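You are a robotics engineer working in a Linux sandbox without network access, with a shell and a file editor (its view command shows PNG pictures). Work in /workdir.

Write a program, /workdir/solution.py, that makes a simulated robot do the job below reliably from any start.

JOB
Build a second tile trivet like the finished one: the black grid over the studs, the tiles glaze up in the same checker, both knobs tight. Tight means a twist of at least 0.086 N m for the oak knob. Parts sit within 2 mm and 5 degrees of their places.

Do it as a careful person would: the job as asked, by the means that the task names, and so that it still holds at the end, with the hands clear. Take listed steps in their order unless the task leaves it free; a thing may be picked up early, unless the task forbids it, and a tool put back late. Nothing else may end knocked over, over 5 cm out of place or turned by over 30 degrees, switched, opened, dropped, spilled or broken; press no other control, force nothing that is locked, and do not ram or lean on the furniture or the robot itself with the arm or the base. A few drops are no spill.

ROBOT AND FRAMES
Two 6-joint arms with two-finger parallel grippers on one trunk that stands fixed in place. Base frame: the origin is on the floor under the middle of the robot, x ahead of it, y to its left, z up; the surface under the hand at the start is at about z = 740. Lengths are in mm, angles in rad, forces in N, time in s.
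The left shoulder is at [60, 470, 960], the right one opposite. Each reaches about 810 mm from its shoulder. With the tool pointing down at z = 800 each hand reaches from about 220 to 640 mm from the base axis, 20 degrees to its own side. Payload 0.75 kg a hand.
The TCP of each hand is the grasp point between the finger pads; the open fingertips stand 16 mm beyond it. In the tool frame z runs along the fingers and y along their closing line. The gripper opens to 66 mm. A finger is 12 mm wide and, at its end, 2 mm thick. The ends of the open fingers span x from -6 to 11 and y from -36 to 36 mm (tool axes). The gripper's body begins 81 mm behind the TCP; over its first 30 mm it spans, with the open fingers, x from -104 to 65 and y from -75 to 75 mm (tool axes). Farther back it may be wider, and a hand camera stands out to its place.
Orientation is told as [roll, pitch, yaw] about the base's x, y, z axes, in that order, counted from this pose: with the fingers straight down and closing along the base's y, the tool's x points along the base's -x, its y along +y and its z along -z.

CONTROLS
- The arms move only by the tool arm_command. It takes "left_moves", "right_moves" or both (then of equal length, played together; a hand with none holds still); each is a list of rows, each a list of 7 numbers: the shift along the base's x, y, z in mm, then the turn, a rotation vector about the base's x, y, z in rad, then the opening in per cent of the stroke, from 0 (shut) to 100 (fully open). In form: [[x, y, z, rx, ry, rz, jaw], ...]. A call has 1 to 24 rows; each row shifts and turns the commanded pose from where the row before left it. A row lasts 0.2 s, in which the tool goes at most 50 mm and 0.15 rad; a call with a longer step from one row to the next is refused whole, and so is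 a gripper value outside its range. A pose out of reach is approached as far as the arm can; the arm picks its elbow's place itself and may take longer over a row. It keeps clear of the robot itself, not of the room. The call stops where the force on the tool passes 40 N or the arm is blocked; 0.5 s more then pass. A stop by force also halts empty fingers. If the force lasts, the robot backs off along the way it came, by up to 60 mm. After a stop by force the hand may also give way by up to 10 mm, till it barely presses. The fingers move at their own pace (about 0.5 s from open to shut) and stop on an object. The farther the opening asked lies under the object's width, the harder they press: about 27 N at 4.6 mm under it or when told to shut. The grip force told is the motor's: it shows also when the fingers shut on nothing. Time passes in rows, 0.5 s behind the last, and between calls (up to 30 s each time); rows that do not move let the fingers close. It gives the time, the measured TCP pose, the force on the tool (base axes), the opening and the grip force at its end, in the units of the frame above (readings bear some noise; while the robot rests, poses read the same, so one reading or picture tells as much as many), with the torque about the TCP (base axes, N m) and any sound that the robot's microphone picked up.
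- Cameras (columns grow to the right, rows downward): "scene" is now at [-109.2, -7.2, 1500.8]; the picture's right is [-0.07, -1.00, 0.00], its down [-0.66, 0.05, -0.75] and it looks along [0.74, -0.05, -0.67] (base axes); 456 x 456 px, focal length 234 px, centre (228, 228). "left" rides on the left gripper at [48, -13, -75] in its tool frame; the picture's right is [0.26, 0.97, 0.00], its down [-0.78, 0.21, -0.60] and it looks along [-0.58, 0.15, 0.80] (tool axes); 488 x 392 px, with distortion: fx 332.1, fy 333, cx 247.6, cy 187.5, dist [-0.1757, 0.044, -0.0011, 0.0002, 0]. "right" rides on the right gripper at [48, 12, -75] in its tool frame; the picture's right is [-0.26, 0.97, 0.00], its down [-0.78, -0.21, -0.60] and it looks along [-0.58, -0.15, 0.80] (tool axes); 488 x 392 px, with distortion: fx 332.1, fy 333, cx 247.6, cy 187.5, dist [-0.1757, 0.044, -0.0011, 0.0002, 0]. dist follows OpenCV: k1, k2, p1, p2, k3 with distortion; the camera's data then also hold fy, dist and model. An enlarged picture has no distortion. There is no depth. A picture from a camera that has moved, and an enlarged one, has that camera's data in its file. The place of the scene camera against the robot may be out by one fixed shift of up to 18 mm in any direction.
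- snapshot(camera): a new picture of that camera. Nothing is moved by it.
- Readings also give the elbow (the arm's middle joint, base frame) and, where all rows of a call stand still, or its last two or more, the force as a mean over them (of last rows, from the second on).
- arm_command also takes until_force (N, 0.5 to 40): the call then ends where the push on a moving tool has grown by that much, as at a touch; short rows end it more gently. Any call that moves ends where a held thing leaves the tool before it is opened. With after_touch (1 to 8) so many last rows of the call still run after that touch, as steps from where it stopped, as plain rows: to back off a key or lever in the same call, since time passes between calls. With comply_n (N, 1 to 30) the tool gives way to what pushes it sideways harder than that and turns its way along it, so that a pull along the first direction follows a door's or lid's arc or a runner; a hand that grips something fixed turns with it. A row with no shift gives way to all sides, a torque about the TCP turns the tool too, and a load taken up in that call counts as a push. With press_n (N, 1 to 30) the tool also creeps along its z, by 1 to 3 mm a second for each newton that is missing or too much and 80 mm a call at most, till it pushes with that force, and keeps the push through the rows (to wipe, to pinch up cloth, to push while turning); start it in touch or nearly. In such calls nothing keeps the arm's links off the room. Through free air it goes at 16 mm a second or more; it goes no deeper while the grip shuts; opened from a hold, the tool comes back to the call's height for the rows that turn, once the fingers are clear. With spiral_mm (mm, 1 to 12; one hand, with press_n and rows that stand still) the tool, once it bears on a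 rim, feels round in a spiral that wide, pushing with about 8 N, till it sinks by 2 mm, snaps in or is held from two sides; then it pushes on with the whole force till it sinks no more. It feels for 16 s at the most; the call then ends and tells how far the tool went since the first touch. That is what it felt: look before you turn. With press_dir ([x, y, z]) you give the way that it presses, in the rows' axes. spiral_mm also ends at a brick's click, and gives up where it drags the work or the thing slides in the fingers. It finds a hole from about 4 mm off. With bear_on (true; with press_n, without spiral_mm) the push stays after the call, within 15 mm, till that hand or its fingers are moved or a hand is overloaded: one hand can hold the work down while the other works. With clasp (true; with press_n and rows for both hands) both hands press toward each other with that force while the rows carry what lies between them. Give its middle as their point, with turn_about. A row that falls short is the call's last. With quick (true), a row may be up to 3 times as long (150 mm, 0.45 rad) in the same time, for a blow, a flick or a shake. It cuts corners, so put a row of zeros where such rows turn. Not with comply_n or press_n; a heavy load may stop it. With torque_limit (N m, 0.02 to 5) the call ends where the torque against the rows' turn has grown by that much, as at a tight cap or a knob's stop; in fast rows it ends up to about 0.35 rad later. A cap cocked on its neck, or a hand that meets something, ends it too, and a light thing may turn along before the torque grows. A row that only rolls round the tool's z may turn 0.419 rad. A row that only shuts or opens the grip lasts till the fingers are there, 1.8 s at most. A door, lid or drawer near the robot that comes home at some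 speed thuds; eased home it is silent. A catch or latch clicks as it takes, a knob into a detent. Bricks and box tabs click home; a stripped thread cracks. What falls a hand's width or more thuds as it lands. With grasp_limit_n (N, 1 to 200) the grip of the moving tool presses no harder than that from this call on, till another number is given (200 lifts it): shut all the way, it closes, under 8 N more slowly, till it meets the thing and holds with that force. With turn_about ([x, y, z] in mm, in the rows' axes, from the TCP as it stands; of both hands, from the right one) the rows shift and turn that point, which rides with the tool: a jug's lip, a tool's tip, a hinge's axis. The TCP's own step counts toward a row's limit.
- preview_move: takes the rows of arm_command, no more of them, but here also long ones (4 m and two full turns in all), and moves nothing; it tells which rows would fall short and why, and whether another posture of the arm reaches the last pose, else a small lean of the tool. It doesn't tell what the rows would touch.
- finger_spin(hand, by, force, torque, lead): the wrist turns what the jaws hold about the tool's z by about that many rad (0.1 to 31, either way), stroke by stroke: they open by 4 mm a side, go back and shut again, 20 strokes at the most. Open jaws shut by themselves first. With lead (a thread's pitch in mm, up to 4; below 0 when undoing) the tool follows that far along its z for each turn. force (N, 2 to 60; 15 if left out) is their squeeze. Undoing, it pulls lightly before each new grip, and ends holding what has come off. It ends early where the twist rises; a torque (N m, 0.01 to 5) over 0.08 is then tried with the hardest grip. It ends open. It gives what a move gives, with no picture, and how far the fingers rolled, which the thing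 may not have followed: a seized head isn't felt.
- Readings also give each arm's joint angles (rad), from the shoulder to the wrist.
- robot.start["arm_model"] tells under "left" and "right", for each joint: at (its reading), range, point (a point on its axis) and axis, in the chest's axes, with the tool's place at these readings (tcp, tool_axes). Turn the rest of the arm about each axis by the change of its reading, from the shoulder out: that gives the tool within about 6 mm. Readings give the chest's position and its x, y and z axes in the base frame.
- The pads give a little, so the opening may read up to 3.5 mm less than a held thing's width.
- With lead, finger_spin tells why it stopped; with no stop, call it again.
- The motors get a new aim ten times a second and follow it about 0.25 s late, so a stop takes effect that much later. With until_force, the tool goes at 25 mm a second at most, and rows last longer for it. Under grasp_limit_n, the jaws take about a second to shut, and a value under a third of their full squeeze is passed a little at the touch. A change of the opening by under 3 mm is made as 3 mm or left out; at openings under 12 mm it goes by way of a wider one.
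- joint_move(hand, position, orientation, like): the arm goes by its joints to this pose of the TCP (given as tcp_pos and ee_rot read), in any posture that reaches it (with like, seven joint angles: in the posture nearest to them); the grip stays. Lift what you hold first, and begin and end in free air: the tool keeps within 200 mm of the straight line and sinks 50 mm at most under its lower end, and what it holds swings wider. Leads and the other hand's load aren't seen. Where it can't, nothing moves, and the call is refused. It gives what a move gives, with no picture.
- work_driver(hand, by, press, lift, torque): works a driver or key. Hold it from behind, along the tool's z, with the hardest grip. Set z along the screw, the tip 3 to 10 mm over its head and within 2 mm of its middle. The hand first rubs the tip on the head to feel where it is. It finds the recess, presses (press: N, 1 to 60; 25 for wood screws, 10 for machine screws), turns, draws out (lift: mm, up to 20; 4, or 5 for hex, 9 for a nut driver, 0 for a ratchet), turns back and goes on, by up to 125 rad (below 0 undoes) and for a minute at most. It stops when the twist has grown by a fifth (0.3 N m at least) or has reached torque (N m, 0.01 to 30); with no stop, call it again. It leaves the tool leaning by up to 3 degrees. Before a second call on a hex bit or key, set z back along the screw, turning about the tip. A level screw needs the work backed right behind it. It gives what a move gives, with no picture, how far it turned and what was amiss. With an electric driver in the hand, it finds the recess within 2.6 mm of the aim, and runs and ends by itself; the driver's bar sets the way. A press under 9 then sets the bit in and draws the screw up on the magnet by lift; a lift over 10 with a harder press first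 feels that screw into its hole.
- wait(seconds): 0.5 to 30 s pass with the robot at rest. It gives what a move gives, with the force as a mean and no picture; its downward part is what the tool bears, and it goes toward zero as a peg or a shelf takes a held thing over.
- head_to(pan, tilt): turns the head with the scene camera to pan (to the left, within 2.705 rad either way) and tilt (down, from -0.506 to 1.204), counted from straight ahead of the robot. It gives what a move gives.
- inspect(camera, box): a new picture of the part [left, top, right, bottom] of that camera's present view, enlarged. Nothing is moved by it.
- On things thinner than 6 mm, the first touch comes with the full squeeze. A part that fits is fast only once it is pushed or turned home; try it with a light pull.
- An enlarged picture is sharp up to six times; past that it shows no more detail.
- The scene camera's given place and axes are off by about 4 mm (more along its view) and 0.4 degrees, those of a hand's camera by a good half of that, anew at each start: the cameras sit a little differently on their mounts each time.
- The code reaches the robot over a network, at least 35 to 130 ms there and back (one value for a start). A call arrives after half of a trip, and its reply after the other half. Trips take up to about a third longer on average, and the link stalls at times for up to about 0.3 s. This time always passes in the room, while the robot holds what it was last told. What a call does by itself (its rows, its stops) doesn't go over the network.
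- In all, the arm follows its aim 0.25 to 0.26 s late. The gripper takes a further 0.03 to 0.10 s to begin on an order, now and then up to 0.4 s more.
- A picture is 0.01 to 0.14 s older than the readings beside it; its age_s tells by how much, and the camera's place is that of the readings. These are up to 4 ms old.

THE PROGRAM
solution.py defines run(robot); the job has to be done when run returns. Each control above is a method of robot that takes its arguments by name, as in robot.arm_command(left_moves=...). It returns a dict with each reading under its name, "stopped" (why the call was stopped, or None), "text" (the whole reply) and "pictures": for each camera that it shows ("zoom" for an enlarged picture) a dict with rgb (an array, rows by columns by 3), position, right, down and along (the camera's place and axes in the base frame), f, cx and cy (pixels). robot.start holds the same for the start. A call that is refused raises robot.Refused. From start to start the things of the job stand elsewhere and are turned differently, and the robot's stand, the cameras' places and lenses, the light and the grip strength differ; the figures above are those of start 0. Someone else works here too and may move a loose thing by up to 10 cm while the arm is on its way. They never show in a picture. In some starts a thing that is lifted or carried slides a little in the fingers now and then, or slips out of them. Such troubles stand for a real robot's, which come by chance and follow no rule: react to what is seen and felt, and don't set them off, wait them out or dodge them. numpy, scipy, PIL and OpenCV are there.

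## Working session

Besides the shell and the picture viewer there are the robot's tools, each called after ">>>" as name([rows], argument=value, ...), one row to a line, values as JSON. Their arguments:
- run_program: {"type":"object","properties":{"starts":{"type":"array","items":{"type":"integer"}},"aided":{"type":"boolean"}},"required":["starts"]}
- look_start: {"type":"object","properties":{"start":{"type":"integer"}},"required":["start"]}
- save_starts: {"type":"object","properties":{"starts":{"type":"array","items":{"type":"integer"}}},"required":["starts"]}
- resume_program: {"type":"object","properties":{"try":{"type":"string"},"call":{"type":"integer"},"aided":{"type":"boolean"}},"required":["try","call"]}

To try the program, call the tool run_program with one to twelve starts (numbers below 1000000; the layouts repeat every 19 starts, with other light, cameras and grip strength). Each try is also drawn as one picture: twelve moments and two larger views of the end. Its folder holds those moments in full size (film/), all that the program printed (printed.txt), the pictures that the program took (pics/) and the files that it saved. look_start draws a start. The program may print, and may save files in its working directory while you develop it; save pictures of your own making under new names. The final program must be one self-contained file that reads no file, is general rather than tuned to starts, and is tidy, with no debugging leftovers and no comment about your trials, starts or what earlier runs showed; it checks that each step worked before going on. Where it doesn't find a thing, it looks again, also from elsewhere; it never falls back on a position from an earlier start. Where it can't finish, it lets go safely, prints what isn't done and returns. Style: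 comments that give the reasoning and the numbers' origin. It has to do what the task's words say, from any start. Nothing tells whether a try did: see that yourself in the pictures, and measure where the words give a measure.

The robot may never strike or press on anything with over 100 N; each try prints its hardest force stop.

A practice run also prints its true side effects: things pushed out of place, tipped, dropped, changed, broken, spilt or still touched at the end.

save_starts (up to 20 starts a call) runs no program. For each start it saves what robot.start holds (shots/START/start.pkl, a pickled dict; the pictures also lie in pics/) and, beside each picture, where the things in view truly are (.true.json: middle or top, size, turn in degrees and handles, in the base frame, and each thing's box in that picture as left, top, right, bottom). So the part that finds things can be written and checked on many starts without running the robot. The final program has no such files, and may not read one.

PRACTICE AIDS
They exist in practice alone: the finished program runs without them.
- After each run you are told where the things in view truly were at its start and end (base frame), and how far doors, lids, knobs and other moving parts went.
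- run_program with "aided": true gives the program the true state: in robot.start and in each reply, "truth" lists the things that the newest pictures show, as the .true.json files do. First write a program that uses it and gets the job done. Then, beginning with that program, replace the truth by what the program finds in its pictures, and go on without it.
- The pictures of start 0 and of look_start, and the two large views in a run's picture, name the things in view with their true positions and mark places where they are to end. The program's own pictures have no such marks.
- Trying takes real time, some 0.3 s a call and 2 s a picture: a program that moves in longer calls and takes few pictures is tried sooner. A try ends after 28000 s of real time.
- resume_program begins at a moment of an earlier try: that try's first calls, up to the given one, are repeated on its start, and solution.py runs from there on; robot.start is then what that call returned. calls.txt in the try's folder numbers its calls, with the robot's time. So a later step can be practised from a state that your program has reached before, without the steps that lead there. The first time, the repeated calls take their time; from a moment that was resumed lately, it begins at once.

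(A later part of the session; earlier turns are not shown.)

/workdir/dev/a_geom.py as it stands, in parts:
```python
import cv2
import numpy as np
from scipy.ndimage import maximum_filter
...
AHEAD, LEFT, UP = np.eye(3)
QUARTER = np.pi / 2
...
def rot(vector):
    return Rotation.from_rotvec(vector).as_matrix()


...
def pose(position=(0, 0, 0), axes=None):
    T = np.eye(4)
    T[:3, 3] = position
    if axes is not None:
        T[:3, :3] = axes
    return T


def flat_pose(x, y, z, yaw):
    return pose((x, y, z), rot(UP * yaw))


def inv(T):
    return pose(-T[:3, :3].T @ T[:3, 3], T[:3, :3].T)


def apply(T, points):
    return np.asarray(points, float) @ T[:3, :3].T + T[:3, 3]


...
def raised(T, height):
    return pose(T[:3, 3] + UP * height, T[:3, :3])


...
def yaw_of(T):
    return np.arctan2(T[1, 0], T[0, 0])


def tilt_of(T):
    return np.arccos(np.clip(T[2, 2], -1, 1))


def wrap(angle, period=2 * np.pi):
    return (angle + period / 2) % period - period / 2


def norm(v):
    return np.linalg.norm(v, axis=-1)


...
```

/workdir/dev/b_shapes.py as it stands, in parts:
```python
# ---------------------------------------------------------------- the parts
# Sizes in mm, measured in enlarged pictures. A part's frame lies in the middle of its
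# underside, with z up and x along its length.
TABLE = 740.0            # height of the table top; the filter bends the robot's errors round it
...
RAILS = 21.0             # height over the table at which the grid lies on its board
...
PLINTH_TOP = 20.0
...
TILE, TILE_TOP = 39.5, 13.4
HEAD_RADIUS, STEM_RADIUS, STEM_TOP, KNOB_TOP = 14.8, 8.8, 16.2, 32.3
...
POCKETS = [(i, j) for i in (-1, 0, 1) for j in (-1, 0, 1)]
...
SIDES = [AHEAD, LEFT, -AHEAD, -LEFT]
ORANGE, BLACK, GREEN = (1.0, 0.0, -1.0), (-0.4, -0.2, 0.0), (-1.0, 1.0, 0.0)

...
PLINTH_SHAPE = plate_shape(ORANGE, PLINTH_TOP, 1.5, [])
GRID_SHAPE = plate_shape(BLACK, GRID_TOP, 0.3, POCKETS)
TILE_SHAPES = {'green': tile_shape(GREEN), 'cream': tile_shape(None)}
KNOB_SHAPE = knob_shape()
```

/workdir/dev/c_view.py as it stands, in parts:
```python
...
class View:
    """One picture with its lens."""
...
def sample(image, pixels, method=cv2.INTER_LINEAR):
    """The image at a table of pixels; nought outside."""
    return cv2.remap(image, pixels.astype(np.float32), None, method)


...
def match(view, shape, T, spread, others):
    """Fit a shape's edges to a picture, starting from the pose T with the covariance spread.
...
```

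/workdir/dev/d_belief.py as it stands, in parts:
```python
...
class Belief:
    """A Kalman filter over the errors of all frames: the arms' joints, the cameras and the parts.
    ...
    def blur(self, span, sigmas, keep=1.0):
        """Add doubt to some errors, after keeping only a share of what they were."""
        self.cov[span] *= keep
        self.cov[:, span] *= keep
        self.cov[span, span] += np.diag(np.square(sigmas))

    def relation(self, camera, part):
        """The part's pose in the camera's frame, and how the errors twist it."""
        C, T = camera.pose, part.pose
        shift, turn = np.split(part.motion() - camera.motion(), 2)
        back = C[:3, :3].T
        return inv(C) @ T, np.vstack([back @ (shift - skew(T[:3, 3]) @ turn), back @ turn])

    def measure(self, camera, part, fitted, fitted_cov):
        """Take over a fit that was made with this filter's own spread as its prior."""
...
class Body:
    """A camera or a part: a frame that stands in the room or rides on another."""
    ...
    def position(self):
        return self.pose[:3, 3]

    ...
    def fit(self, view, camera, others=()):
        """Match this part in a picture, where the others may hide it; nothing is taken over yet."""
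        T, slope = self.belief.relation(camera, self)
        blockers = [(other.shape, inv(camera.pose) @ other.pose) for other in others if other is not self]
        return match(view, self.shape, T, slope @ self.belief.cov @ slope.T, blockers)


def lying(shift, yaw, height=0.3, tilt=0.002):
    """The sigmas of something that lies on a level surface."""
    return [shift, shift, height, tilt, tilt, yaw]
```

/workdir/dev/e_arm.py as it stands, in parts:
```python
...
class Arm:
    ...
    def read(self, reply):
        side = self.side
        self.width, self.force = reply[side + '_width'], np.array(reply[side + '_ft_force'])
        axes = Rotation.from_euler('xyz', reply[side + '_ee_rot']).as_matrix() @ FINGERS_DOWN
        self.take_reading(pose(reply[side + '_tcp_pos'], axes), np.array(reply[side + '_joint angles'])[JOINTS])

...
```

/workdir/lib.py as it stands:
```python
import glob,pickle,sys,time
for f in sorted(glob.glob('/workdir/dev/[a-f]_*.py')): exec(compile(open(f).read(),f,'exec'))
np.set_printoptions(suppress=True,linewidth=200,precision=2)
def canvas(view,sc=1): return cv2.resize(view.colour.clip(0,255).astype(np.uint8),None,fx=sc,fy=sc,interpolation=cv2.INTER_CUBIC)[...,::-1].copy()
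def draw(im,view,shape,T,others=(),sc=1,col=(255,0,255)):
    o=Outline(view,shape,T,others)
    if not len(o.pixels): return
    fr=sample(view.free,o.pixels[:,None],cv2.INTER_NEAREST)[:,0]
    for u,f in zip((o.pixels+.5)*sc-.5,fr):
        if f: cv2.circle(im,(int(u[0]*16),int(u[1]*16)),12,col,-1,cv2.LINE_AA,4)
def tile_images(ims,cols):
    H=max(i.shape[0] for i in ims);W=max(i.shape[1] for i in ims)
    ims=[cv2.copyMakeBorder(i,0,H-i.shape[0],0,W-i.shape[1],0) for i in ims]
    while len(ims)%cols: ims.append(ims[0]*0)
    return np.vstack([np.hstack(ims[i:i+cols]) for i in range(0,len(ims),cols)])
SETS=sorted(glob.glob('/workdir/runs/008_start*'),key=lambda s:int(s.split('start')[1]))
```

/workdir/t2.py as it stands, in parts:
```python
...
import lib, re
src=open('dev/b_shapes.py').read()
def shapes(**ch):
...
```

View /workdir/v/a.png

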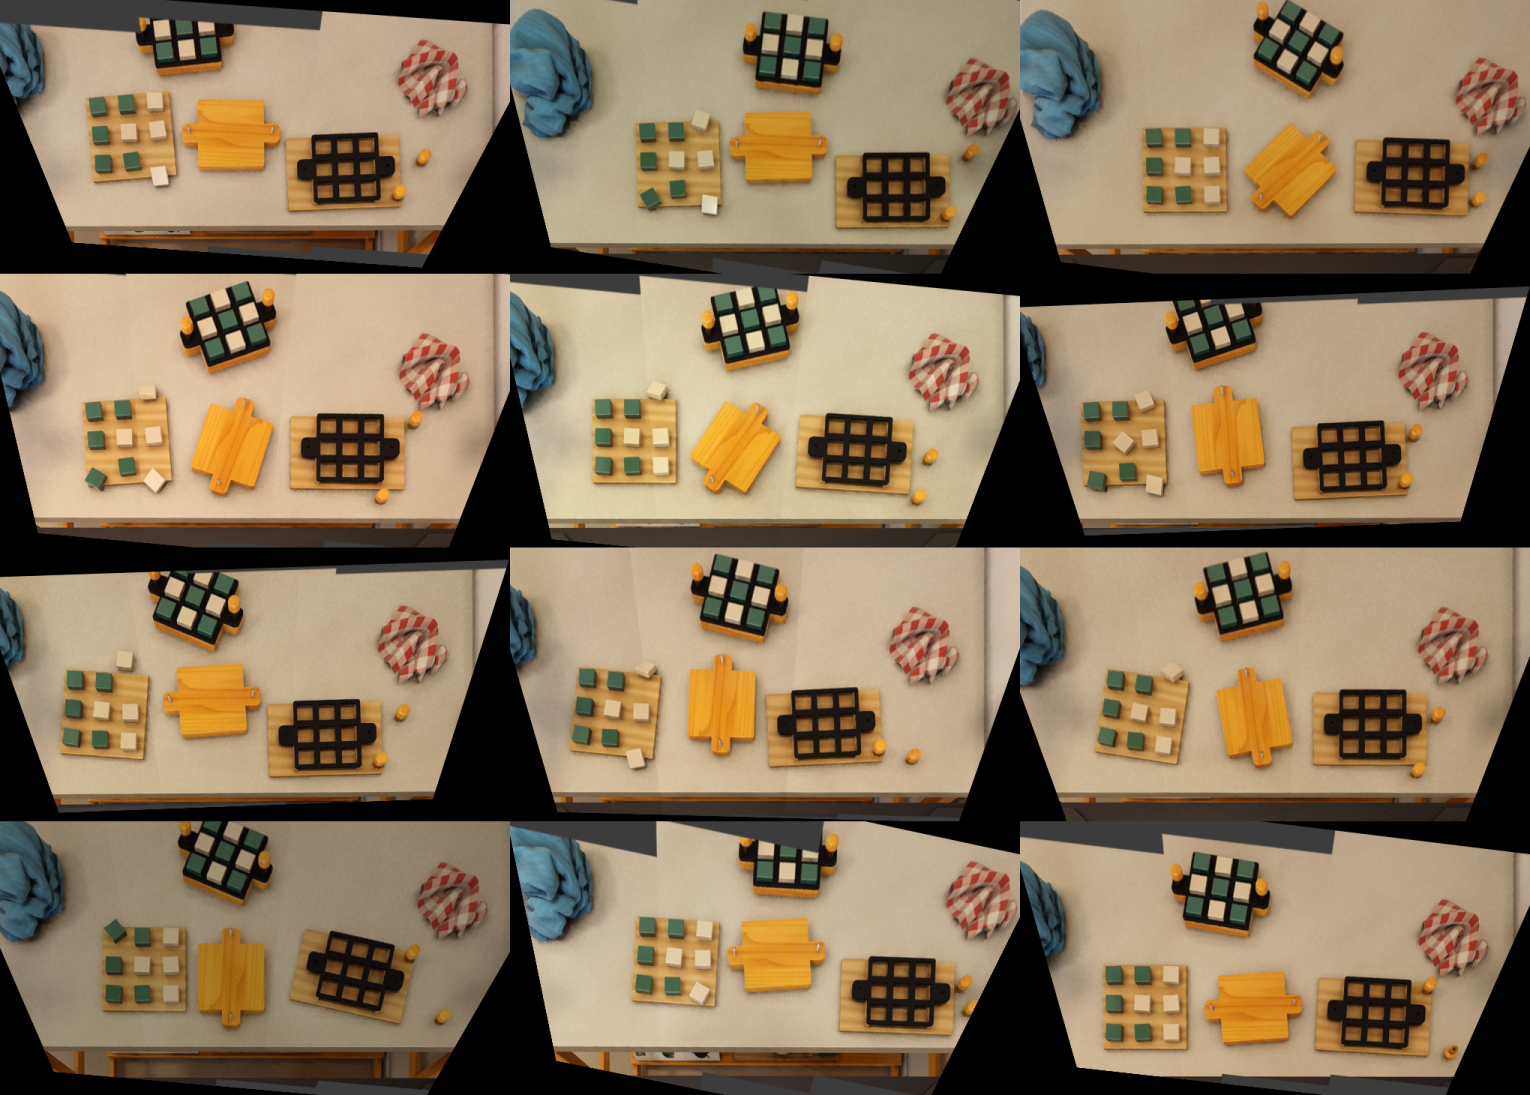

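```bash
cd /workdir && python3 - <<'E'
s=open('dev/d_belief.py').read()
s=s.replace('''        """Match this part in a picture, where the others may hide it; nothing is taken over yet."""
        T, slope = self.belief.relation(camera, self)
        blockers = [(other.shape, inv(camera.pose) @ other.pose) for other in others if other is not self]
        return match(view, self.shape, T, slope @ self.belief.cov @ slope.T, blockers)
''','''        """Match this part in a picture, where the others may hide it; nothing is taken over yet."""
        T, slope = self.belief.relation(camera, self)
        blockers = [(other.shape, inv(camera.pose) @ other.pose) for other in others if other is not self]
        return match(view, self.shape, T, slope @ self.belief.cov @ slope.T, blockers)

    def see(self, view, camera, others=(), needed=0.55):
        """Match this part in a picture and take the fit over, if enough of the outline lies on edges."""
        fitted, cov, self.support = self.fit(view, camera, others)
        if self.support >= needed:
            self.belief.measure(camera, self, fitted, cov)
        return self.support >= needed
''')
open('dev/d_belief.py','w').write(s)
s=open('dev/a_geom.py').read()
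s=s.replace('import cv2\n','from collections import namedtuple\n\nimport cv2\n')
open('dev/a_geom.py','w').write(s)
E
cat > dev/f_survey.py <<'E'
# ---------------------------------------------------------------- the table, seen from the head

CELL = 2.0      # mm, of the plan views; they span all that the arms reach and the finished trivet
PLAN = np.stack(np.meshgrid(np.arange(170, 900, CELL), np.arange(-720, 660, CELL), indexing='ij'), -1)
Sighting = namedtuple('Sighting', 'shape pose support')


def ramp(value, low, high):
    return np.clip((value - low) / (high - low), 0, 1).astype(np.float32)


def plate_gap(T, points):
    """How far points lie outside the outline of a plinth or grid at T, seen from above."""
    local = abs((points[..., :2] - T[:2, 3]) @ rot(UP * yaw_of(T))[:2, :2])
    return np.minimum((local - BODY / 2).max(-1), (local - (LENGTH / 2, TAB / 2)).max(-1))


def pocket_pose(T, pocket):
    return T @ pose((PITCH * pocket[0], PITCH * pocket[1], 0))


def peaks(score, least, apart):
    """The cells of the plan that beat all others within so many mm, the best first."""
    left, found = np.where(score > least, score, 0), []
    while left.max() > 0 and len(found) < 40:
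        found.append(np.unravel_index(left.argmax(), left.shape))
        left[norm(PLAN - PLAN[found[-1]]) < apart] = 0
    return found


def patch(radius):
    """The points of a square of cells round the origin."""
    steps = np.arange(-radius, radius + 1, CELL)
    return np.stack(np.meshgrid(steps, steps, indexing='ij'), -1)


def stands_out(image, inside, outside):
    kernel = inside / inside.sum() - outside / outside.sum()
    return cv2.filter2D(image, -1, kernel.astype(np.float32))


class Survey:
    """What one wide, sharp picture of the head camera shows.

    Colours count as logarithms against the table's grey. On that scale red less blue is 1.3 for
    the plinth, 1.1 for a knob and 0.5 for a board; green less red is 0.4 for a green tile; the
    grid's brightness is -1.8, and a cream tile differs from the table by 0.1 at the most.
    """

    def __init__(self, view, camera):
        self.view, self.camera = view, camera
        middle = self.plan(view.log, 0)[(abs(PLAN - (510, 0)) < (190, 500)).all(-1)]
        grey = np.median(middle[middle[:, 2] >= np.percentile(middle[:, 2], 55)], 0)
        self.log = view.log - grey
        self.orange, self.green = self.log @ np.float32(ORANGE), self.log @ np.float32(GREEN)
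        self.bright = self.log[..., 1].copy()

    def pixels(self, points):
        return self.view.pixels(apply(inv(self.camera.pose), points))

    def plan(self, image, height):
        """The image as seen from above, true for what lies so high over the table."""
        return sample(image, self.pixels(np.dstack([PLAN, np.full(PLAN.shape[:2], TABLE + height)])))

    def colour_at(self, T, height):
        """The colour in the middle of a tile's top, so high over the pose T."""
        points = apply(T, np.dstack([patch(10), np.full((11, 11), height)]))
        orange, green, bright = (np.median(sample(image, self.pixels(points)))
                                 for image in (self.orange, self.green, self.bright))
        if green > 0.15 and -1.3 < bright and orange > -0.6:
            return 'green'
        return 'cream' if -0.15 < orange < 0.3 and bright > -0.45 else None

    def try_pose(self, shape, T, sigmas, others=()):
        into = inv(self.camera.pose)
        turn = np.kron(np.eye(2), into[:3, :3])
        fitted, _, support = match(self.view, shape, into @ T, turn @ np.diag(np.square(sigmas)) @ turn.T,
                                   [(other.shape, into @ other.pose) for other in others])
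        return Sighting(shape, self.camera.pose @ fitted, support)

    def plates(self, likeness, height, pockets, least):
        """Rough poses at which the outline of a plinth or grid fits a colour, the best first."""
        image, points, yaws = self.plan(likeness, height), patch(150), np.radians(np.arange(0, 180, 4))
        scores = []
        for yaw in yaws:
            local = points @ rot(UP * yaw)[:2, :2]
            gap = plate_gap(np.eye(4), local)
            hole = pockets & (abs(wrap(local, PITCH)).max(-1) < POCKET / 2) & (abs(local).max(-1) < BODY / 2)
            scores.append(stands_out(image, (gap < 0) & ~hole, hole | (abs(gap - 12) < 8)))
        return [flat_pose(*PLAN[cell], TABLE, yaws[np.argmax([score[cell] for score in scores])])
                for cell in peaks(np.max(scores, 0), least, 150)]

    def plinths(self):
        return self.plates(ramp(self.orange, 0.7, 1.0), PLINTH_TOP / 2, False, 0.55)

    def grids(self):
        return self.plates(ramp(self.bright, -0.9, -1.4), RAILS + GRID_TOP / 2, True, 0.35)

    def tiles(self, taken):
        """All tiles but those on the plates at the poses in taken."""
        # A tile is an even patch of its colour, with an edge 14 to 32 mm off in every direction.
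        smooth = cv2.GaussianBlur(self.log, (0, 0), 1.0)
        edges = np.hypot(norm(cv2.Sobel(smooth, -1, 1, 0)), norm(cv2.Sobel(smooth, -1, 0, 1))) / 8
        edges, around = self.plan(edges / (edges + 0.02), 20), patch(32)
        rays = [(abs(around @ rot(UP * a)[:2, :2] - (23, 0)) < (9.5, 1.5)).all(-1)
                for a in np.arange(12) * np.pi / 6]
        fenced = np.sort([cv2.dilate(edges, ray.astype(np.uint8)) for ray in rays], 0)[:4].mean(0)
        score = fenced - cv2.blur(edges, (11, 11))
        for T in taken:
            score[plate_gap(T, PLAN) < 12] = 0
        found = []
        for cell in peaks(cv2.GaussianBlur(score, (0, 0), 1.5), 0.15, 30):
            colour = self.colour_at(flat_pose(*PLAN[cell], TABLE, 0), 20)
            if colour is None:
                continue
            # It lies on a board or on the table, or leans from the one down to the other.
            best = max((self.try_pose(TILE_SHAPES[colour], flat_pose(*PLAN[cell], TABLE + 7, yaw),
                                      lying(4, 0.25, 3, tilt))
                        for tilt in (0.01, 0.2) for yaw in np.arange(3) * QUARTER / 3),
                       key=lambda seen: seen.support - 0.2 * tilt_of(seen.pose))
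            if best.support > 0.6 and all(norm(best.pose[:3, 3] - other.pose[:3, 3]) > 25 for other in found):
                found.append(best)
        return found

    def knobs(self, taken):
        """All knobs but those on the plates at the poses in taken: upright, upside down or lying."""
        distance = norm(patch(40))
        score = stands_out(self.plan(ramp(self.orange, 0.7, 1.0), 24), distance < 12, abs(distance - 33) < 6)
        for T in taken:
            score[plate_gap(T, PLAN) < 15] = 0
        found = []
        for cell in peaks(score, 0.5, 30):
            middle = np.r_[PLAN[cell], TABLE + 20]
            stances = [(np.eye(3), 0.01, 0.1), (rot(AHEAD * np.pi), 0.1, 0.0)]
            stances += [(rot(UP * yaw) @ rot(AHEAD * QUARTER), 0.25, 0.0) for yaw in np.arange(8) * np.pi / 4]
            tries = [(self.try_pose(KNOB_SHAPE, pose(middle - axes @ UP * KNOB_TOP / 2, axes),
                                    [5, 5, 4, doubt, doubt, doubt]), favour) for axes, doubt, favour in stances]
            best = max(tries, key=lambda t: t[0].support + t[1])[0]
            if best.support > 0.45:
                found.append(best)
        return found

    def room(self, plinth, tiles):
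        """For each cell: how far off the nearest thing but the plinth is, and how far the table's edge."""
        orange, green, bright = (self.plan(cv2.GaussianBlur(image, (0, 0), 1.5), 0)
                                 for image in (self.orange, self.green, self.bright))
        bare = (abs(orange) < 0.25) & (abs(green) < 0.12) & (bright > -0.7)
        # The table begins where, for good, most of the strip ahead of the robot has its colour.
        share = (bare & (bright > -0.2))[:, abs(PLAN[0, :, 1]) < 300].mean(1)
        edge = PLAN[np.argmax(np.minimum.reduce([share[k:k - 10] for k in range(10)]) > 0.5), 0, 0]
        eye = self.camera.position
        for height in np.linspace(0, PLINTH_TOP + 14, 5):      # the plinth hides some table behind it
            lifted = PLAN + (eye[:2] - PLAN) * height / (eye[2] - TABLE)
            bare |= plate_gap(plinth, lifted) < (6 if height <= PLINTH_TOP else -8)
        bare |= PLAN[..., 0] < edge + 6
        bare = cv2.morphologyEx(bare.astype(np.uint8), cv2.MORPH_CLOSE, np.ones((4, 4), np.uint8))
        for tile in tiles:
            bare[norm(PLAN - tile.pose[:2, 3]) < 0.65 * TILE] = 0
        gaps = [cv2.distanceTransform(side, cv2.DIST_L2, 5) * CELL for side in (bare, 1 - bare)]
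        return gaps[0] - gaps[1], edge


class Head:
    """The scene camera. It is aimed once, so that its errors stay the same."""

    def __init__(self, robot, belief):
        self.robot = robot
        robot.head_to(pan=0.0, tilt=0.95)       # puts the near half of the table mid-picture
        self.wide = View(robot.snapshot(camera='scene')['pictures']['scene'])
        self.camera = Body(belief, self.wide.told, [10.0] * 3 + [0.007] * 3)

    def look(self, points, focal):
        """A picture that holds these points, pieced together from enlarged ones of this focal length."""
        size = len(self.wide.colour)
        side = max(int(size * self.wide.focal[0] / focal), size // 6)
        pixels = np.clip(self.wide.pixels(apply(inv(self.camera.pose), points)), 0, size)
        counts = np.clip(np.ceil(np.ptp(pixels, axis=0) / side), 1, size // side).astype(int)
        left, top = np.clip((pixels.min(0) + pixels.max(0) - counts * side) / 2, 0, size - counts * side)
        pieces = [[self.robot.inspect(camera='scene', box=[u, v, u + side, v + side])['pictures']['zoom']
                   for u in range(int(left), int(left) + counts[0] * side, side)]
                  for v in range(int(top), int(top) + counts[1] * side, side)]
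        rgb = np.vstack([np.hstack([piece['rgb'] for piece in row]) for row in pieces])
        return View(dict(pieces[0][0], rgb=rgb))

    def survey(self):
        corners = [(*PLAN[i, j], TABLE) for i in (0, -1) for j in (0, -1)]
        return Survey(self.look(corners, 900), self.camera)


E
cat > t4.py <<'E'
from lib import *
D=pickle.load(open('mosaics.pkl','rb')); ims=[]
for s,p,truth,C in D:
    t0=time.time(); B=Belief(); v=View(p); cam=Body(B,v.told,[10]*3+[.007]*3); S=Survey(v,cam)
    P=S.plinths(); G=S.grids(); pl=Body(B,P[0],lying(6,.05),None,PLINTH_SHAPE); pl.see(v,cam)
    pats=[[S.colour_at(pocket_pose(T,k),PLINTH_TOP+TILE_TOP) for k in POCKETS] for T in G]; gi=int(np.argmax([q.count(None) for q in pats]))
    gr=Body(B,raised(G[gi],RAILS),lying(6,.05),None,GRID_SHAPE); gr.see(v,cam); G=S.grids()
    T=S.tiles(G+[pl.pose]); K=S.knobs([g for g in G if norm(g[:2,3]-gr.position[:2])>50]+[pl.pose]); room,edge=S.room(pl.pose,T)
    tp=[t for t in truth if 'plinth' in t['name']][0]; off=np.r_[tp['centre'][:2],740]-pl.position
    def err(x,h):
        c=apply(x.pose,[0,0,h])+off; t=min([t for t in truth if t['name'].split()[-1] in('tile','knob')],key=lambda t:norm(c-t['centre'])); return f"{x.support:.2f}/{norm(c-t['centre']):.0f}/{np.degrees(tilt_of(x.pose)):.0f}"+(f"({t['tilt']})" if t['tilt'] else '')
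    print(s[-7:],len(P),len(G),f'{pl.support:.2f} {gr.support:.2f}',[''.join((c or '-')[0] for c in q) for q in pats],'edge',edge,len(T),' '.join(('G' if x.shape.tint else 'C')+err(x,7) for x in T),'K',' '.join(err(x,16) for x in K),f'{time.time()-t0:.1f}s')
    ims.append(np.clip(128+room*3,0,255).astype(np.uint8)[::-2,::-2]//(1+(room[::-2,::-2]<0)).astype(np.uint8))
cv2.imwrite('v/a.png',tile_images(ims,4))
E
python3 t4.py
```

```text
_start0 1 2 0.92 0.99 ['---------', 'ccg-gc-cg'] edge 170.0 18 C0.95/4/0 C0.91/2/24(23) C0.96/2/0 G0.92/7/0 C0.96/4/1 G0.84/5/0 G0.90/6/0 G0.88/6/0 G0.86/6/0 C0.84/167/24 C0.74/167/20 C0.64/268/0 C0.70/201/14 C0.68/241/28 C0.66/216/8 C0.66/196/0 C0.61/250/0 C0.60/296/0(23) K 0.94/4/0 0.91/11/0 0.63/201/75 0.57/147/69 0.69/244/99 0.58/135/69 0.60/186/54(23) 0.62/134/87 0.87/82/126 0.60/181/0 0.56/157/57 0.47/330/50(23) 0.68/95/95 0.48/312/124 0.71/176/78 0.46/264/70(23) 0.54/189/46(23) 0.62/252/82 0.51/240/66(23) 0.89/213/123 0.77/260/171 0.61/249/167 0.47/148/0 15.6s
_start2 1 2 0.96 1.00 ['---------', 'gcgcgcgcg'] edge 248.0 19 C1.00/6/1 C0.96/3/0 C0.98/5/24(22) G0.92/6/3 G0.94/5/4 G0.96/4/6 G0.83/6/3 G0.99/4/3 C0.99/4/2 C0.72/111/6 C0.66/102/18 C0.64/260/25 C0.63/189/20 C0.61/135/0 C0.66/203/0 C0.67/83/27 C0.65/204/24 C0.71/145/23 C0.63/197/42 K 0.90/6/0 0.90/6/0 0.84/258/0 0.62/360/111 0.53/302/0 0.68/205/125 0.79/403/0 0.53/180/0 0.69/188/67 0.52/104/87 0.65/250/63 0.73/199/80 0.68/205/129 0.70/111/76 0.57/138/68 0.51/160/123 0.53/196/0 0.67/190/81 9.8s
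_start3 1 2 0.99 1.00 ['---------', 'gcgcgcgcg'] edge 254.0 16 C1.00/6/6 C0.97/5/4 C1.00/6/6 C0.92/5/5 G0.91/5/3 G0.86/7/0 G0.95/7/0 G0.95/6/3 G0.92/5/7 C0.78/136/0 C0.68/199/48 C0.64/148/48 C0.74/131/16 C0.62/213/0 C0.64/168/15 C0.71/229/17 K 0.93/4/0 0.92/2/0 0.87/350/0 0.55/327/0 0.49/158/59 0.80/217/80 0.78/138/74 0.80/267/101 0.61/120/69 0.79/225/133 0.68/236/47 0.69/232/81 0.52/138/140 8.6s
_start5 1 2 0.90 1.00 ['---------', 'gcgcgcgcg'] edge 246.0 16 C1.00/7/7 C0.99/6/0 C1.00/3/18(19) G0.90/9/2 G0.90/6/0 G0.90/8/0 G0.82/9/0 G0.96/7/0 C0.83/101/32 C0.67/157/49 C0.72/86/19 C0.71/163/0 C0.68/187/0 C0.77/129/34 C0.67/129/0 C0.71/110/0 K 0.94/8/0 0.92/7/0 0.87/392/0(20) 0.59/156/0(20) 0.73/354/80(20) 0.74/194/0(20) 0.75/181/120(20) 0.67/311/48(20) 0.71/106/66 0.62/99/94 0.53/140/119 0.67/288/50(20) 0.61/210/84(20) 0.72/191/81 0.48/172/81 0.62/188/90 0.53/82/132 0.67/148/91 0.70/162/53 10.9s
_start6 1 2 0.98 1.00 ['---------', 'gcgcgcgcg'] edge 272.0 19 C0.97/4/2 C0.99/2/0 C0.96/3/0 G0.94/7/0 G0.98/6/0 G0.95/2/3 G0.84/7/0 G0.90/6/0 C0.96/2/12(14) C0.68/185/0 C0.78/183/20 C0.65/281/12 C0.60/411/0(14) C0.65/233/0 C0.72/214/13 C0.64/215/0 C0.74/393/37 C0.65/180/47 C0.87/161/33 K 0.95/2/0 0.93/4/0 0.89/219/0(14) 0.67/379/82(14) 0.50/183/0(14) 0.73/334/104(14) 0.82/416/0(14) 0.74/203/115(14) 0.61/235/0(14) 0.67/313/76(14) 0.71/193/81 0.59/279/144 0.63/286/125 8.9s
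_start7 1 2 0.95 0.99 ['---------', 'ccgcgcccg'] edge 170.0 18 C0.97/5/0 C0.96/2/18(17) C0.97/5/0 G0.89/8/2 G0.91/6/1 G0.94/6/0 G0.89/9/0 G0.95/7/0 C1.00/4/0 C0.70/134/17 C0.74/122/20 C0.69/224/0 C0.70/199/11 C0.61/172/0 C0.61/158/0 C0.85/102/34 C0.62/262/25 C0.72/175/11 K 0.95/3/0 0.85/9/0 0.85/213/0 0.66/356/121 0.65/166/119 0.67/168/54 0.69/302/95 0.69/137/49 0.71/197/124 0.59/237/100 0.58/217/81 0.60/216/82 0.60/214/75 10.5s
_start9 1 2 0.95 0.99 ['---------', 'gcgcgcccg'] edge 170.0 21 C0.97/3/0 C1.00/2/0 C0.99/5/0 G0.92/7/0 G0.89/7/0 G0.77/5/0 G0.90/8/0 G0.90/7/2 C1.00/8/0 C0.78/139/25 C0.66/132/0 C0.60/161/31 C0.60/159/32 C0.71/236/0 C0.62/169/0 C0.69/218/12 C0.66/186/0 C0.69/166/0 C0.61/228/12 C0.63/94/14 C0.72/106/0 K 0.78/9/0 0.93/4/0 0.64/148/50 0.73/275/126 0.69/227/81 0.60/228/113 0.62/131/104 0.60/239/84 0.56/159/130 0.62/230/126 0.80/135/63 0.62/177/90 0.67/189/161 0.65/143/90 0.95/115/64 11.7s
start10 1 2 0.96 0.99 ['---------', 'gcgcgcgcg'] edge 244.0 16 C0.97/3/0 C0.99/5/5 C0.97/2/17(17) G0.94/7/2 G0.90/7/0 G0.85/5/0 G0.88/6/0 G0.92/6/0 C0.87/239/32 C0.75/246/20 C0.65/319/0 C0.78/232/27 C0.70/266/7 C0.62/296/0 C0.61/264/41(20) C0.70/304/2 K 0.95/4/0 0.88/10/0 0.66/400/0(20) 0.86/279/0(20) 0.68/355/129(20) 0.65/217/173(20) 0.56/121/85 0.75/196/116(20) 0.56/168/122 0.81/301/102(20) 0.71/256/78 0.57/244/56(20) 0.76/212/120(20) 0.76/279/126(20) 0.65/327/82 0.55/126/123(17) 0.49/128/121 10.5s
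start14 1 2 0.96 0.99 ['---------', 'gcgcgcgcg'] edge 274.0 15 C0.96/3/0 C0.95/2/1 C1.00/2/0 G0.89/5/0 G0.85/6/2 G0.91/6/3 G0.85/6/0 G0.87/7/0 C0.82/144/32 C0.60/3/12(16) C0.77/144/19 C0.66/242/11 C0.64/223/0 C0.71/185/22 C0.67/171/0 K 0.94/2/0 0.94/2/0 0.66/342/87(16) 0.62/162/86(16) 0.68/297/60(16) 0.79/391/0(16) 0.84/218/0(16) 0.78/167/118(16) 0.66/269/119(16) 0.67/196/133(16) 0.73/153/81 0.76/234/82 0.64/80/97 0.52/168/97 0.68/189/88 0.49/122/116 0.60/248/130 0.71/220/49 9.3s
start15 1 2 0.97 0.99 ['---------', 'gcgcgcgcg'] edge 298.0 15 C0.97/5/9 C0.97/3/0 C0.92/3/0 C0.95/3/0 G0.88/5/3 G0.90/5/0 G0.88/5/0 G0.92/6/0 G0.88/5/0 C0.61/204/0 C0.79/163/33 C0.74/134/18 C0.68/179/0 C0.80/230/15 C0.68/196/7 K 0.57/240/87 0.95/3/0 0.90/6/0 0.68/224/157 0.48/201/0 0.56/173/59 0.56/206/86 0.92/285/0 0.51/171/53 0.53/330/60 0.52/192/68 0.49/369/68 0.80/156/81 0.51/262/68 0.65/254/79 0.73/241/80 0.89/312/0 0.51/346/112 0.75/154/92 0.47/252/57 0.49/226/119 0.51/207/0 0.76/191/123 0.53/272/112 0.62/232/167 0.51/310/112 12.3s
start17 1 2 0.98 0.98 ['---------', '--g-gc-cg'] edge 310.0 19 C0.96/3/0 C0.97/5/5 C0.95/4/4 G0.96/6/0 G0.92/6/2 G0.95/7/0 G0.84/7/0 C0.95/3/0 G0.94/6/0 C0.72/166/11 C0.71/173/10 C0.71/185/0 C0.71/163/8 C0.72/177/17 C0.62/281/0 C0.72/206/12 C0.65/220/12 C0.69/261/0 C0.63/302/31 K 0.53/224/84 0.90/3/0 0.93/8/0 0.48/272/70 0.61/351/96 0.85/396/0 0.71/186/100 0.57/221/82 0.58/195/76 0.62/251/129 0.78/291/117 0.58/356/83 0.49/341/131 0.74/177/104 0.72/278/80 0.68/270/64 0.51/300/101 0.66/198/118 0.70/199/104 0.46/359/50 0.65/282/72 0.47/209/119 14.9s
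start56 1 2 0.97 0.99 ['---------', 'gcgcgcgcg'] edge 170.0 16 C0.97/3/0 C0.94/2/0 C0.97/5/2 C0.97/4/2 G0.88/5/0 G0.82/6/0 G0.92/7/2 G0.94/5/2 G0.82/7/0 C0.73/125/0 C0.69/93/14 C0.63/118/13 C0.70/196/5 C0.62/155/0 C0.72/143/22 C0.84/86/35 K 0.98/4/168(169) 0.92/7/0 0.64/326/0 0.84/262/0 0.59/289/144 0.70/129/131 0.53/160/0 0.72/198/80 0.66/143/111 0.66/216/109 0.64/204/127 0.56/184/90 0.60/195/169 10.8s
numpy/_core/_methods.py:134: RuntimeWarning: overflow encountered in reduce
  ret = umr_sum(arr, axis, dtype, out, keepdims, where=where)
```

```bash
cd /workdir && python3 - <<'E'
s=open('dev/b_shapes.py').read()
s=s.replace('ORANGE, BLACK, GREEN = (1.0, 0.0, -1.0)','ORANGE, BLACK, GREEN = (0.0, 1.0, -1.0)')
open('dev/b_shapes.py','w').write(s)
s=open('dev/c_view.py').read()
s=s.replace('''    """The image at a table of pixels; nought outside."""
    return cv2.remap(image, pixels.astype(np.float32), None, method)''','''    """The image at a table of pixels."""
    return cv2.remap(image, pixels.astype(np.float32), None, method, borderMode=cv2.BORDER_REPLICATE)''')
open('dev/c_view.py','w').write(s)
s=open('dev/f_survey.py').read()
s=s.replace('''On that scale red less blue is 1.3 for
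    the plinth, 1.1 for a knob and 0.5 for a board;''','''On that scale green less blue is 1.05 for
    the plinth, 0.85 for a knob and 0.35 for a board;''')
s=s.replace('ramp(self.orange, 0.7, 1.0)','ramp(self.orange, 0.5, 0.75)')
s=s.replace('''        self.bright = self.log[..., 1].copy()
''','''        self.bright = self.log[..., 1].copy()
        orange, green, bright = (self.plan(cv2.GaussianBlur(image, (0, 0), 1.5), 0)
                                 for image in (self.orange, self.green, self.bright))
        self.bare = (abs(orange) < 0.18) & (abs(green) < 0.12) & (bright > -0.7)
        # The table begins where most of the strip ahead of the robot has its colour for 20 mm on end.
        share = (self.bare & (bright > -0.2))[:, abs(PLAN[0, :, 1]) < 300].mean(1)
        self.edge = PLAN[np.argmax(np.minimum.reduce([share[k:k - 10] for k in range(10)]) > 0.5), 0, 0]
''')
a=s.index('    def colour_at'); b=s.index('    def try_pose')
s=s[:a]+'''    def colour_at(self, T, height):
        """Which glaze fills the middle of a tile's top, so high over the pose T; None for neither."""
        pixels = self.pixels(apply(T, np.dstack([patch(10), np.full((11, 11), height)])))
        orange, green, bright = (sample(image, pixels) for image in (self.orange, self.green, self.bright))
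        if np.mean((green > 0.15) & (bright > -1.3) & (orange > -0.15)) > 0.8:
            return 'green'
        return 'cream' if np.mean((abs(orange) < 0.22) & (abs(green) < 0.12) & (bright > -0.5)) > 0.85 else None

'''+s[b:]
a=s.index('    def tiles'); b=s.index('class Head')
s=s[:a]+'''    def candidates(self, score, least, taken):
        """The peaks of a score that lie on the table and off the plates in taken (pose, margin)."""
        score[PLAN[..., 0] < self.edge] = 0
        for T, margin in taken:
            score[plate_gap(T, PLAN) < margin] = 0
        return [PLAN[cell] for cell in peaks(score, least, 28)]

    def tiles(self, taken):
        # A tile is an even patch of its colour, with an edge 10 to 32 mm off in every direction.
        smooth = cv2.GaussianBlur(self.log, (0, 0), 1.0)
        edges = np.hypot(norm(cv2.Sobel(smooth, -1, 1, 0)), norm(cv2.Sobel(smooth, -1, 0, 1))) / 8
        edges, around = self.plan(edges / (edges + 0.02), 20), patch(32)
        rays = [(abs(around @ rot(UP * a)[:2, :2] - (21, 0)) < (11.5, 1.5)).all(-1)
                for a in np.arange(12) * np.pi / 6]
        fenced = np.sort([cv2.dilate(edges, ray.astype(np.uint8)) for ray in rays], 0)[:4].mean(0)
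        score = cv2.GaussianBlur(fenced - cv2.GaussianBlur(edges, (0, 0), 3.0), (0, 0), 1.5)
        found = []
        for spot in self.candidates(score, 0.12, taken):
            colour = self.colour_at(flat_pose(*spot, TABLE, 0), 20)
            if colour is None:
                continue
            # It lies on a board or on the table, or else leans from the one down to the other.
            tries = []
            for leans, doubt in (([0 * UP], 0.01), (0.3 * np.array(SIDES), 0.12)):
                tries += [self.try_pose(TILE_SHAPES[colour], pose(np.r_[spot, TABLE + 20], rot(UP * yaw) @ rot(lean))
                                        @ pose(-UP * TILE_TOP), lying(4, 0.25, 3, doubt))
                          for lean in leans for yaw in np.arange(3) * QUARTER / 3]
                best = max(tries, key=lambda seen: seen.support - 0.1 * tilt_of(seen.pose))
                if best.support > 0.85:
                    break
            if (best.support > 0.65 and self.colour_at(best.pose, TILE_TOP) == colour
                    and all(norm(best.pose[:3, 3] - other.pose[:3, 3]) > 25 for other in found)):
                found.append(best)
        return sorted(found, key=lambda seen: -seen.support)

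    def knobs(self, taken):
        distance = norm(patch(40))
        score = stands_out(self.plan(ramp(self.orange, 0.5, 0.75), 24), distance < 12, abs(distance - 33) < 6)
        found = []
        for spot in self.candidates(score, 0.55, taken):
            # Upright is by far the likeliest; else it is upside down or on its side.
            stances = [(np.eye(3), 0.01, 0.08), (rot(AHEAD * np.pi), 0.1, 0.0)]
            stances += [(rot(UP * yaw) @ rot(AHEAD * QUARTER), 0.25, 0.0) for yaw in np.arange(8) * np.pi / 4]
            tries = [(self.try_pose(KNOB_SHAPE, pose(np.r_[spot, TABLE + 20], axes) @ pose(-UP * KNOB_TOP / 2),
                                    [5, 5, 4, doubt, doubt, doubt]), favour) for axes, doubt, favour in stances]
            best = max(tries, key=lambda t: t[0].support + t[1])[0]
            if best.support > 0.6:
                found.append(best)
        return sorted(found, key=lambda seen: -seen.support)

    def room(self, plinth, tiles):
        """For each cell, how far off the nearest thing but the plinth is (below 0 inside one)."""
        bare, eye = self.bare | (PLAN[..., 0] < self.edge + 6), self.camera.position
        for height in np.linspace(0, PLINTH_TOP + TILE_TOP, 5):      # the plinth hides some table behind it
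            bare |= plate_gap(plinth, PLAN + (eye[:2] - PLAN) * height / (eye[2] - TABLE)) < 5
        bare = cv2.morphologyEx(bare.astype(np.uint8), cv2.MORPH_CLOSE, np.ones((4, 4), np.uint8))
        for tile in tiles:
            bare[norm(PLAN - tile.pose[:2, 3]) < 0.65 * TILE] = 0
        gaps = [cv2.distanceTransform(side, cv2.DIST_L2, 5) * CELL for side in (bare, 1 - bare)]
        return gaps[0] - gaps[1]


'''+s[b:]
open('dev/f_survey.py','w').write(s)
E
cat > t4.py <<'E'
from lib import *
D=pickle.load(open('mosaics.pkl','rb')); ims=[]
for s,p,truth,C in D:
    t0=time.time(); B=Belief(); v=View(p); cam=Body(B,v.told,[10]*3+[.007]*3); S=Survey(v,cam)
    P=S.plinths(); G=S.grids(); pl=Body(B,P[0],lying(6,.05),None,PLINTH_SHAPE); pl.see(v,cam)
    pats=[[S.colour_at(pocket_pose(T,k),PLINTH_TOP+TILE_TOP) for k in POCKETS] for T in G]; gi=int(np.argmax([q.count(None) for q in pats]))
    gr=Body(B,raised(G[gi],RAILS),lying(6,.05),None,GRID_SHAPE); gr.see(v,cam); S=Survey(v,cam); G=S.grids()
    taken=[(g,45) for g in G if norm(g[:2,3]-gr.position[:2])>50]+[(pl.pose,10)]
    T=S.tiles(taken); K=S.knobs(taken); room=S.room(pl.pose,T)
    tr=[t for t in truth if t['name'].split()[-1] in('tile','knob')]; Ct=C@inv(cam.pose)
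    def err(x,h):
        c=apply(Ct@x.pose,[0,0,h]); t=min(tr,key=lambda t:norm(c-t['centre'])); return x.support,norm(c-t['centre']),np.degrees(tilt_of(x.pose)),t['tilt']
    E=np.array([err(x,7) for x in T]+[err(x,16) for x in K]); ok=E[:,1]<15
    print(s[-7:],len(P),len(G),'edge',S.edge,'true',ok.sum(),f'minsup {E[ok,0].min():.2f} maxerr {E[ok,1].max():.0f}','tilts',[(round(e[2]),int(e[3])) for e in E[ok] if max(e[2:])>4],'false',E[~ok,0][:5],(~ok[len(T):]).sum(),f'{time.time()-t0:.1f}s')
    ims.append(np.clip(128+room*3,0,255).astype(np.uint8)[::-2,::-2]//(1+(room[::-2,::-2]<0)).astype(np.uint8))
cv2.imwrite('v/a.png',tile_images(ims,4))
E
python3 t4.py
```

```text
_start0 1 2 edge 308.0 true 11 minsup 0.86 maxerr 12 tilts [(22, 23)] false [] 0 6.9s
_start2 1 2 edge 248.0 true 11 minsup 0.86 maxerr 10 tilts [(7, 0), (22, 22), (4, 0)] false [] 0 7.6s
_start3 1 2 edge 254.0 true 11 minsup 0.86 maxerr 9 tilts [(10, 0)] false [] 0 5.5s
_start5 1 2 edge 246.0 true 10 minsup 0.85 maxerr 13 tilts [(16, 19)] false [] 0 6.6s
_start6 1 2 edge 272.0 true 11 minsup 0.88 maxerr 6 tilts [(12, 14)] false [] 0 6.1s
_start7 1 2 edge 252.0 true 11 minsup 0.87 maxerr 11 tilts [(18, 17)] false [] 0 5.9s
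_start9 1 2 edge 256.0 true 11 minsup 0.78 maxerr 11 tilts [(102, 0)] false [] 0 5.9s
start10 1 2 edge 246.0 true 10 minsup 0.85 maxerr 10 tilts [(7, 17)] false [] 0 6.1s
start14 1 2 edge 274.0 true 11 minsup 0.68 maxerr 6 tilts [(9, 16)] false [] 0 5.8s
start15 1 2 edge 298.0 true 11 minsup 0.87 maxerr 6 tilts [] false [0.69 0.66] 0 6.3s
start17 1 2 edge 310.0 true 11 minsup 0.88 maxerr 8 tilts [(5, 0), (5, 0)] false [] 0 8.0s
start56 1 2 edge 232.0 true 11 minsup 0.84 maxerr 8 tilts [(168, 169)] false [] 0 6.2s
numpy/_core/_methods.py:134: RuntimeWarning: overflow encountered in reduce
  ret = umr_sum(arr, axis, dtype, out, keepdims, where=where)
```

```bash
cd /workdir && cat > t5.py <<'E'
from lib import *
import warnings; warnings.simplefilter('error')
D=pickle.load(open('mosaics.pkl','rb')); ims=[]
for s,p,truth,C in D:
    n=int(s.split('start')[1])
    if n not in(5,10,14,9): continue
    B=Belief(); v=View(p); cam=Body(B,C,[1]*3+[.001]*3); S=Survey(v,cam)
    t=max([t for t in truth if t['name']=='cream tile'],key=lambda t:t['centre'][0]) if n!=9 else min([t for t in truth if t['name']=='oak knob'],key=lambda t:t['centre'][0])
    u=S.pixels(np.array(t['centre'])).astype(int); im=canvas(v,5); got=[]
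    oc=S.candidates
    def cand(score,least,taken):
        r=[q for q in oc(score,0.03,taken) if norm(q-t['centre'][:2])<30]; print(n,[(q-t['centre'][:2],score[tuple(((q-PLAN[0,0])/2).astype(int))],S.colour_at(flat_pose(*q,TABLE,0),20)) for q in r]); return r
    S.candidates=cand; ot=S.try_pose
    def tp(*a): r=ot(*a); got.append(r); return r
    S.try_pose=tp; (S.tiles if n!=9 else S.knobs)([]); print(np.array([g.support for g in got])); raw=im.copy()
    if got: b=max(got,key=lambda g:g.support); draw(im,v,b.shape,inv(C)@b.pose,sc=5)
    sl=np.s_[5*u[1]-150:5*u[1]+150,5*u[0]-180:5*u[0]+180]; ims.append(np.vstack([raw[sl],im[sl]]))
cv2.imwrite('v/a.png',tile_images(ims,4))
E
python3 t5.py
```

```text
Exception ignored in: <_io.FileIO name='mosaics.pkl' mode='rb' closefd=True>
Traceback (most recent call last):
  File "/workdir/t5.py", line 3, in <module>
    D=pickle.load(open('mosaics.pkl','rb')); ims=[]
ResourceWarning: unclosed file <_io.BufferedReader name='mosaics.pkl'>
Traceback (most recent call last):
  File "/workdir/t5.py", line 15, in <module>
    S.try_pose=tp; (S.tiles if n!=9 else S.knobs)([]); print(np.array([g.support for g in got])); raw=im.copy()
                   ~~~~~~~~~~~~~~~~~~~~~~~~~~~~~~^^^^
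  File "/workdir/dev/f_survey.py", line 118, in tiles
    fenced = np.sort([cv2.dilate(edges, ray.astype(np.uint8)) for ray in rays], 0)[:4].mean(0)
RuntimeWarning: overflow encountered in reduce
```

View /workdir/v/a.png

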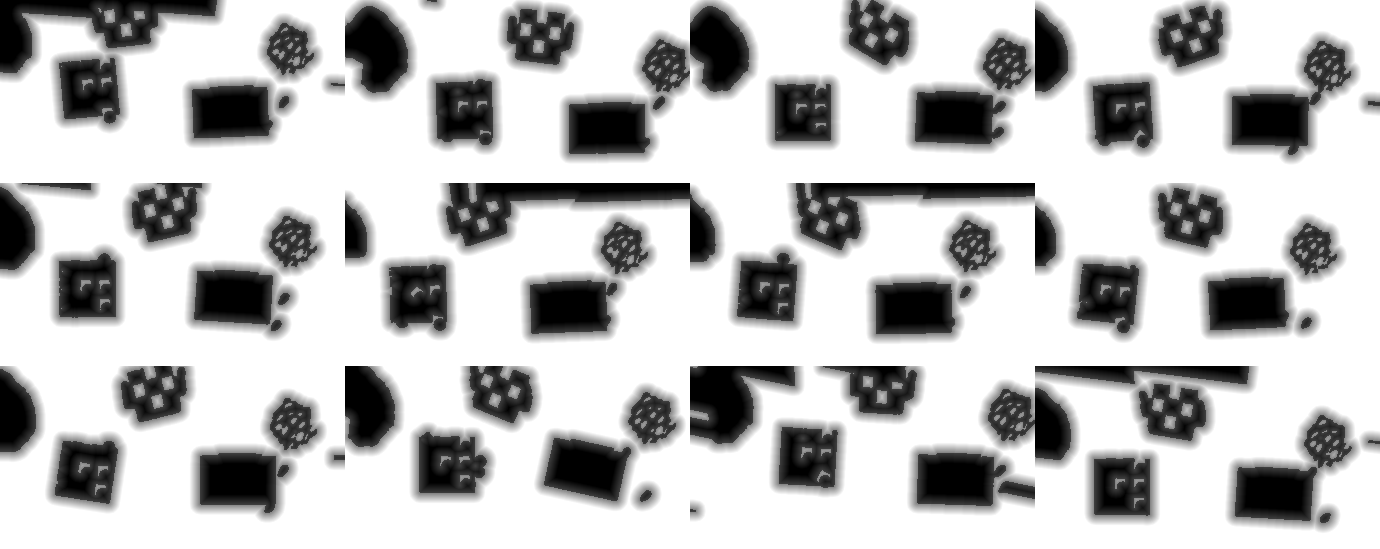

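```bash
cd /workdir && sed -i 's/cv2.dilate(edges, ray.astype(np.uint8))/cv2.dilate(edges, ray.astype(np.uint8), borderValue=0)/' dev/f_survey.py && sed -i '/import warnings/d' t5.py && python3 t5.py
```

```text
5 []
[]
9 [(array([ 8., -7.]), np.float32(0.9422112), None), (array([-12.,  13.]), np.float32(0.37041426), None)]
[0.78 0.58 0.56 0.9  0.72 0.44 0.63 0.66 0.69 0.53 0.79 0.51 0.55 0.86 0.86 0.51 0.68 0.77 0.85 0.59]
10 []
[]
14 [(array([0., 2.]), np.float32(0.31205207), 'cream')]
[0.45 0.55 0.52 0.57 0.62 0.59 0.65 0.55 0.68 0.6  0.59 0.6  0.64 0.6  0.61]
```

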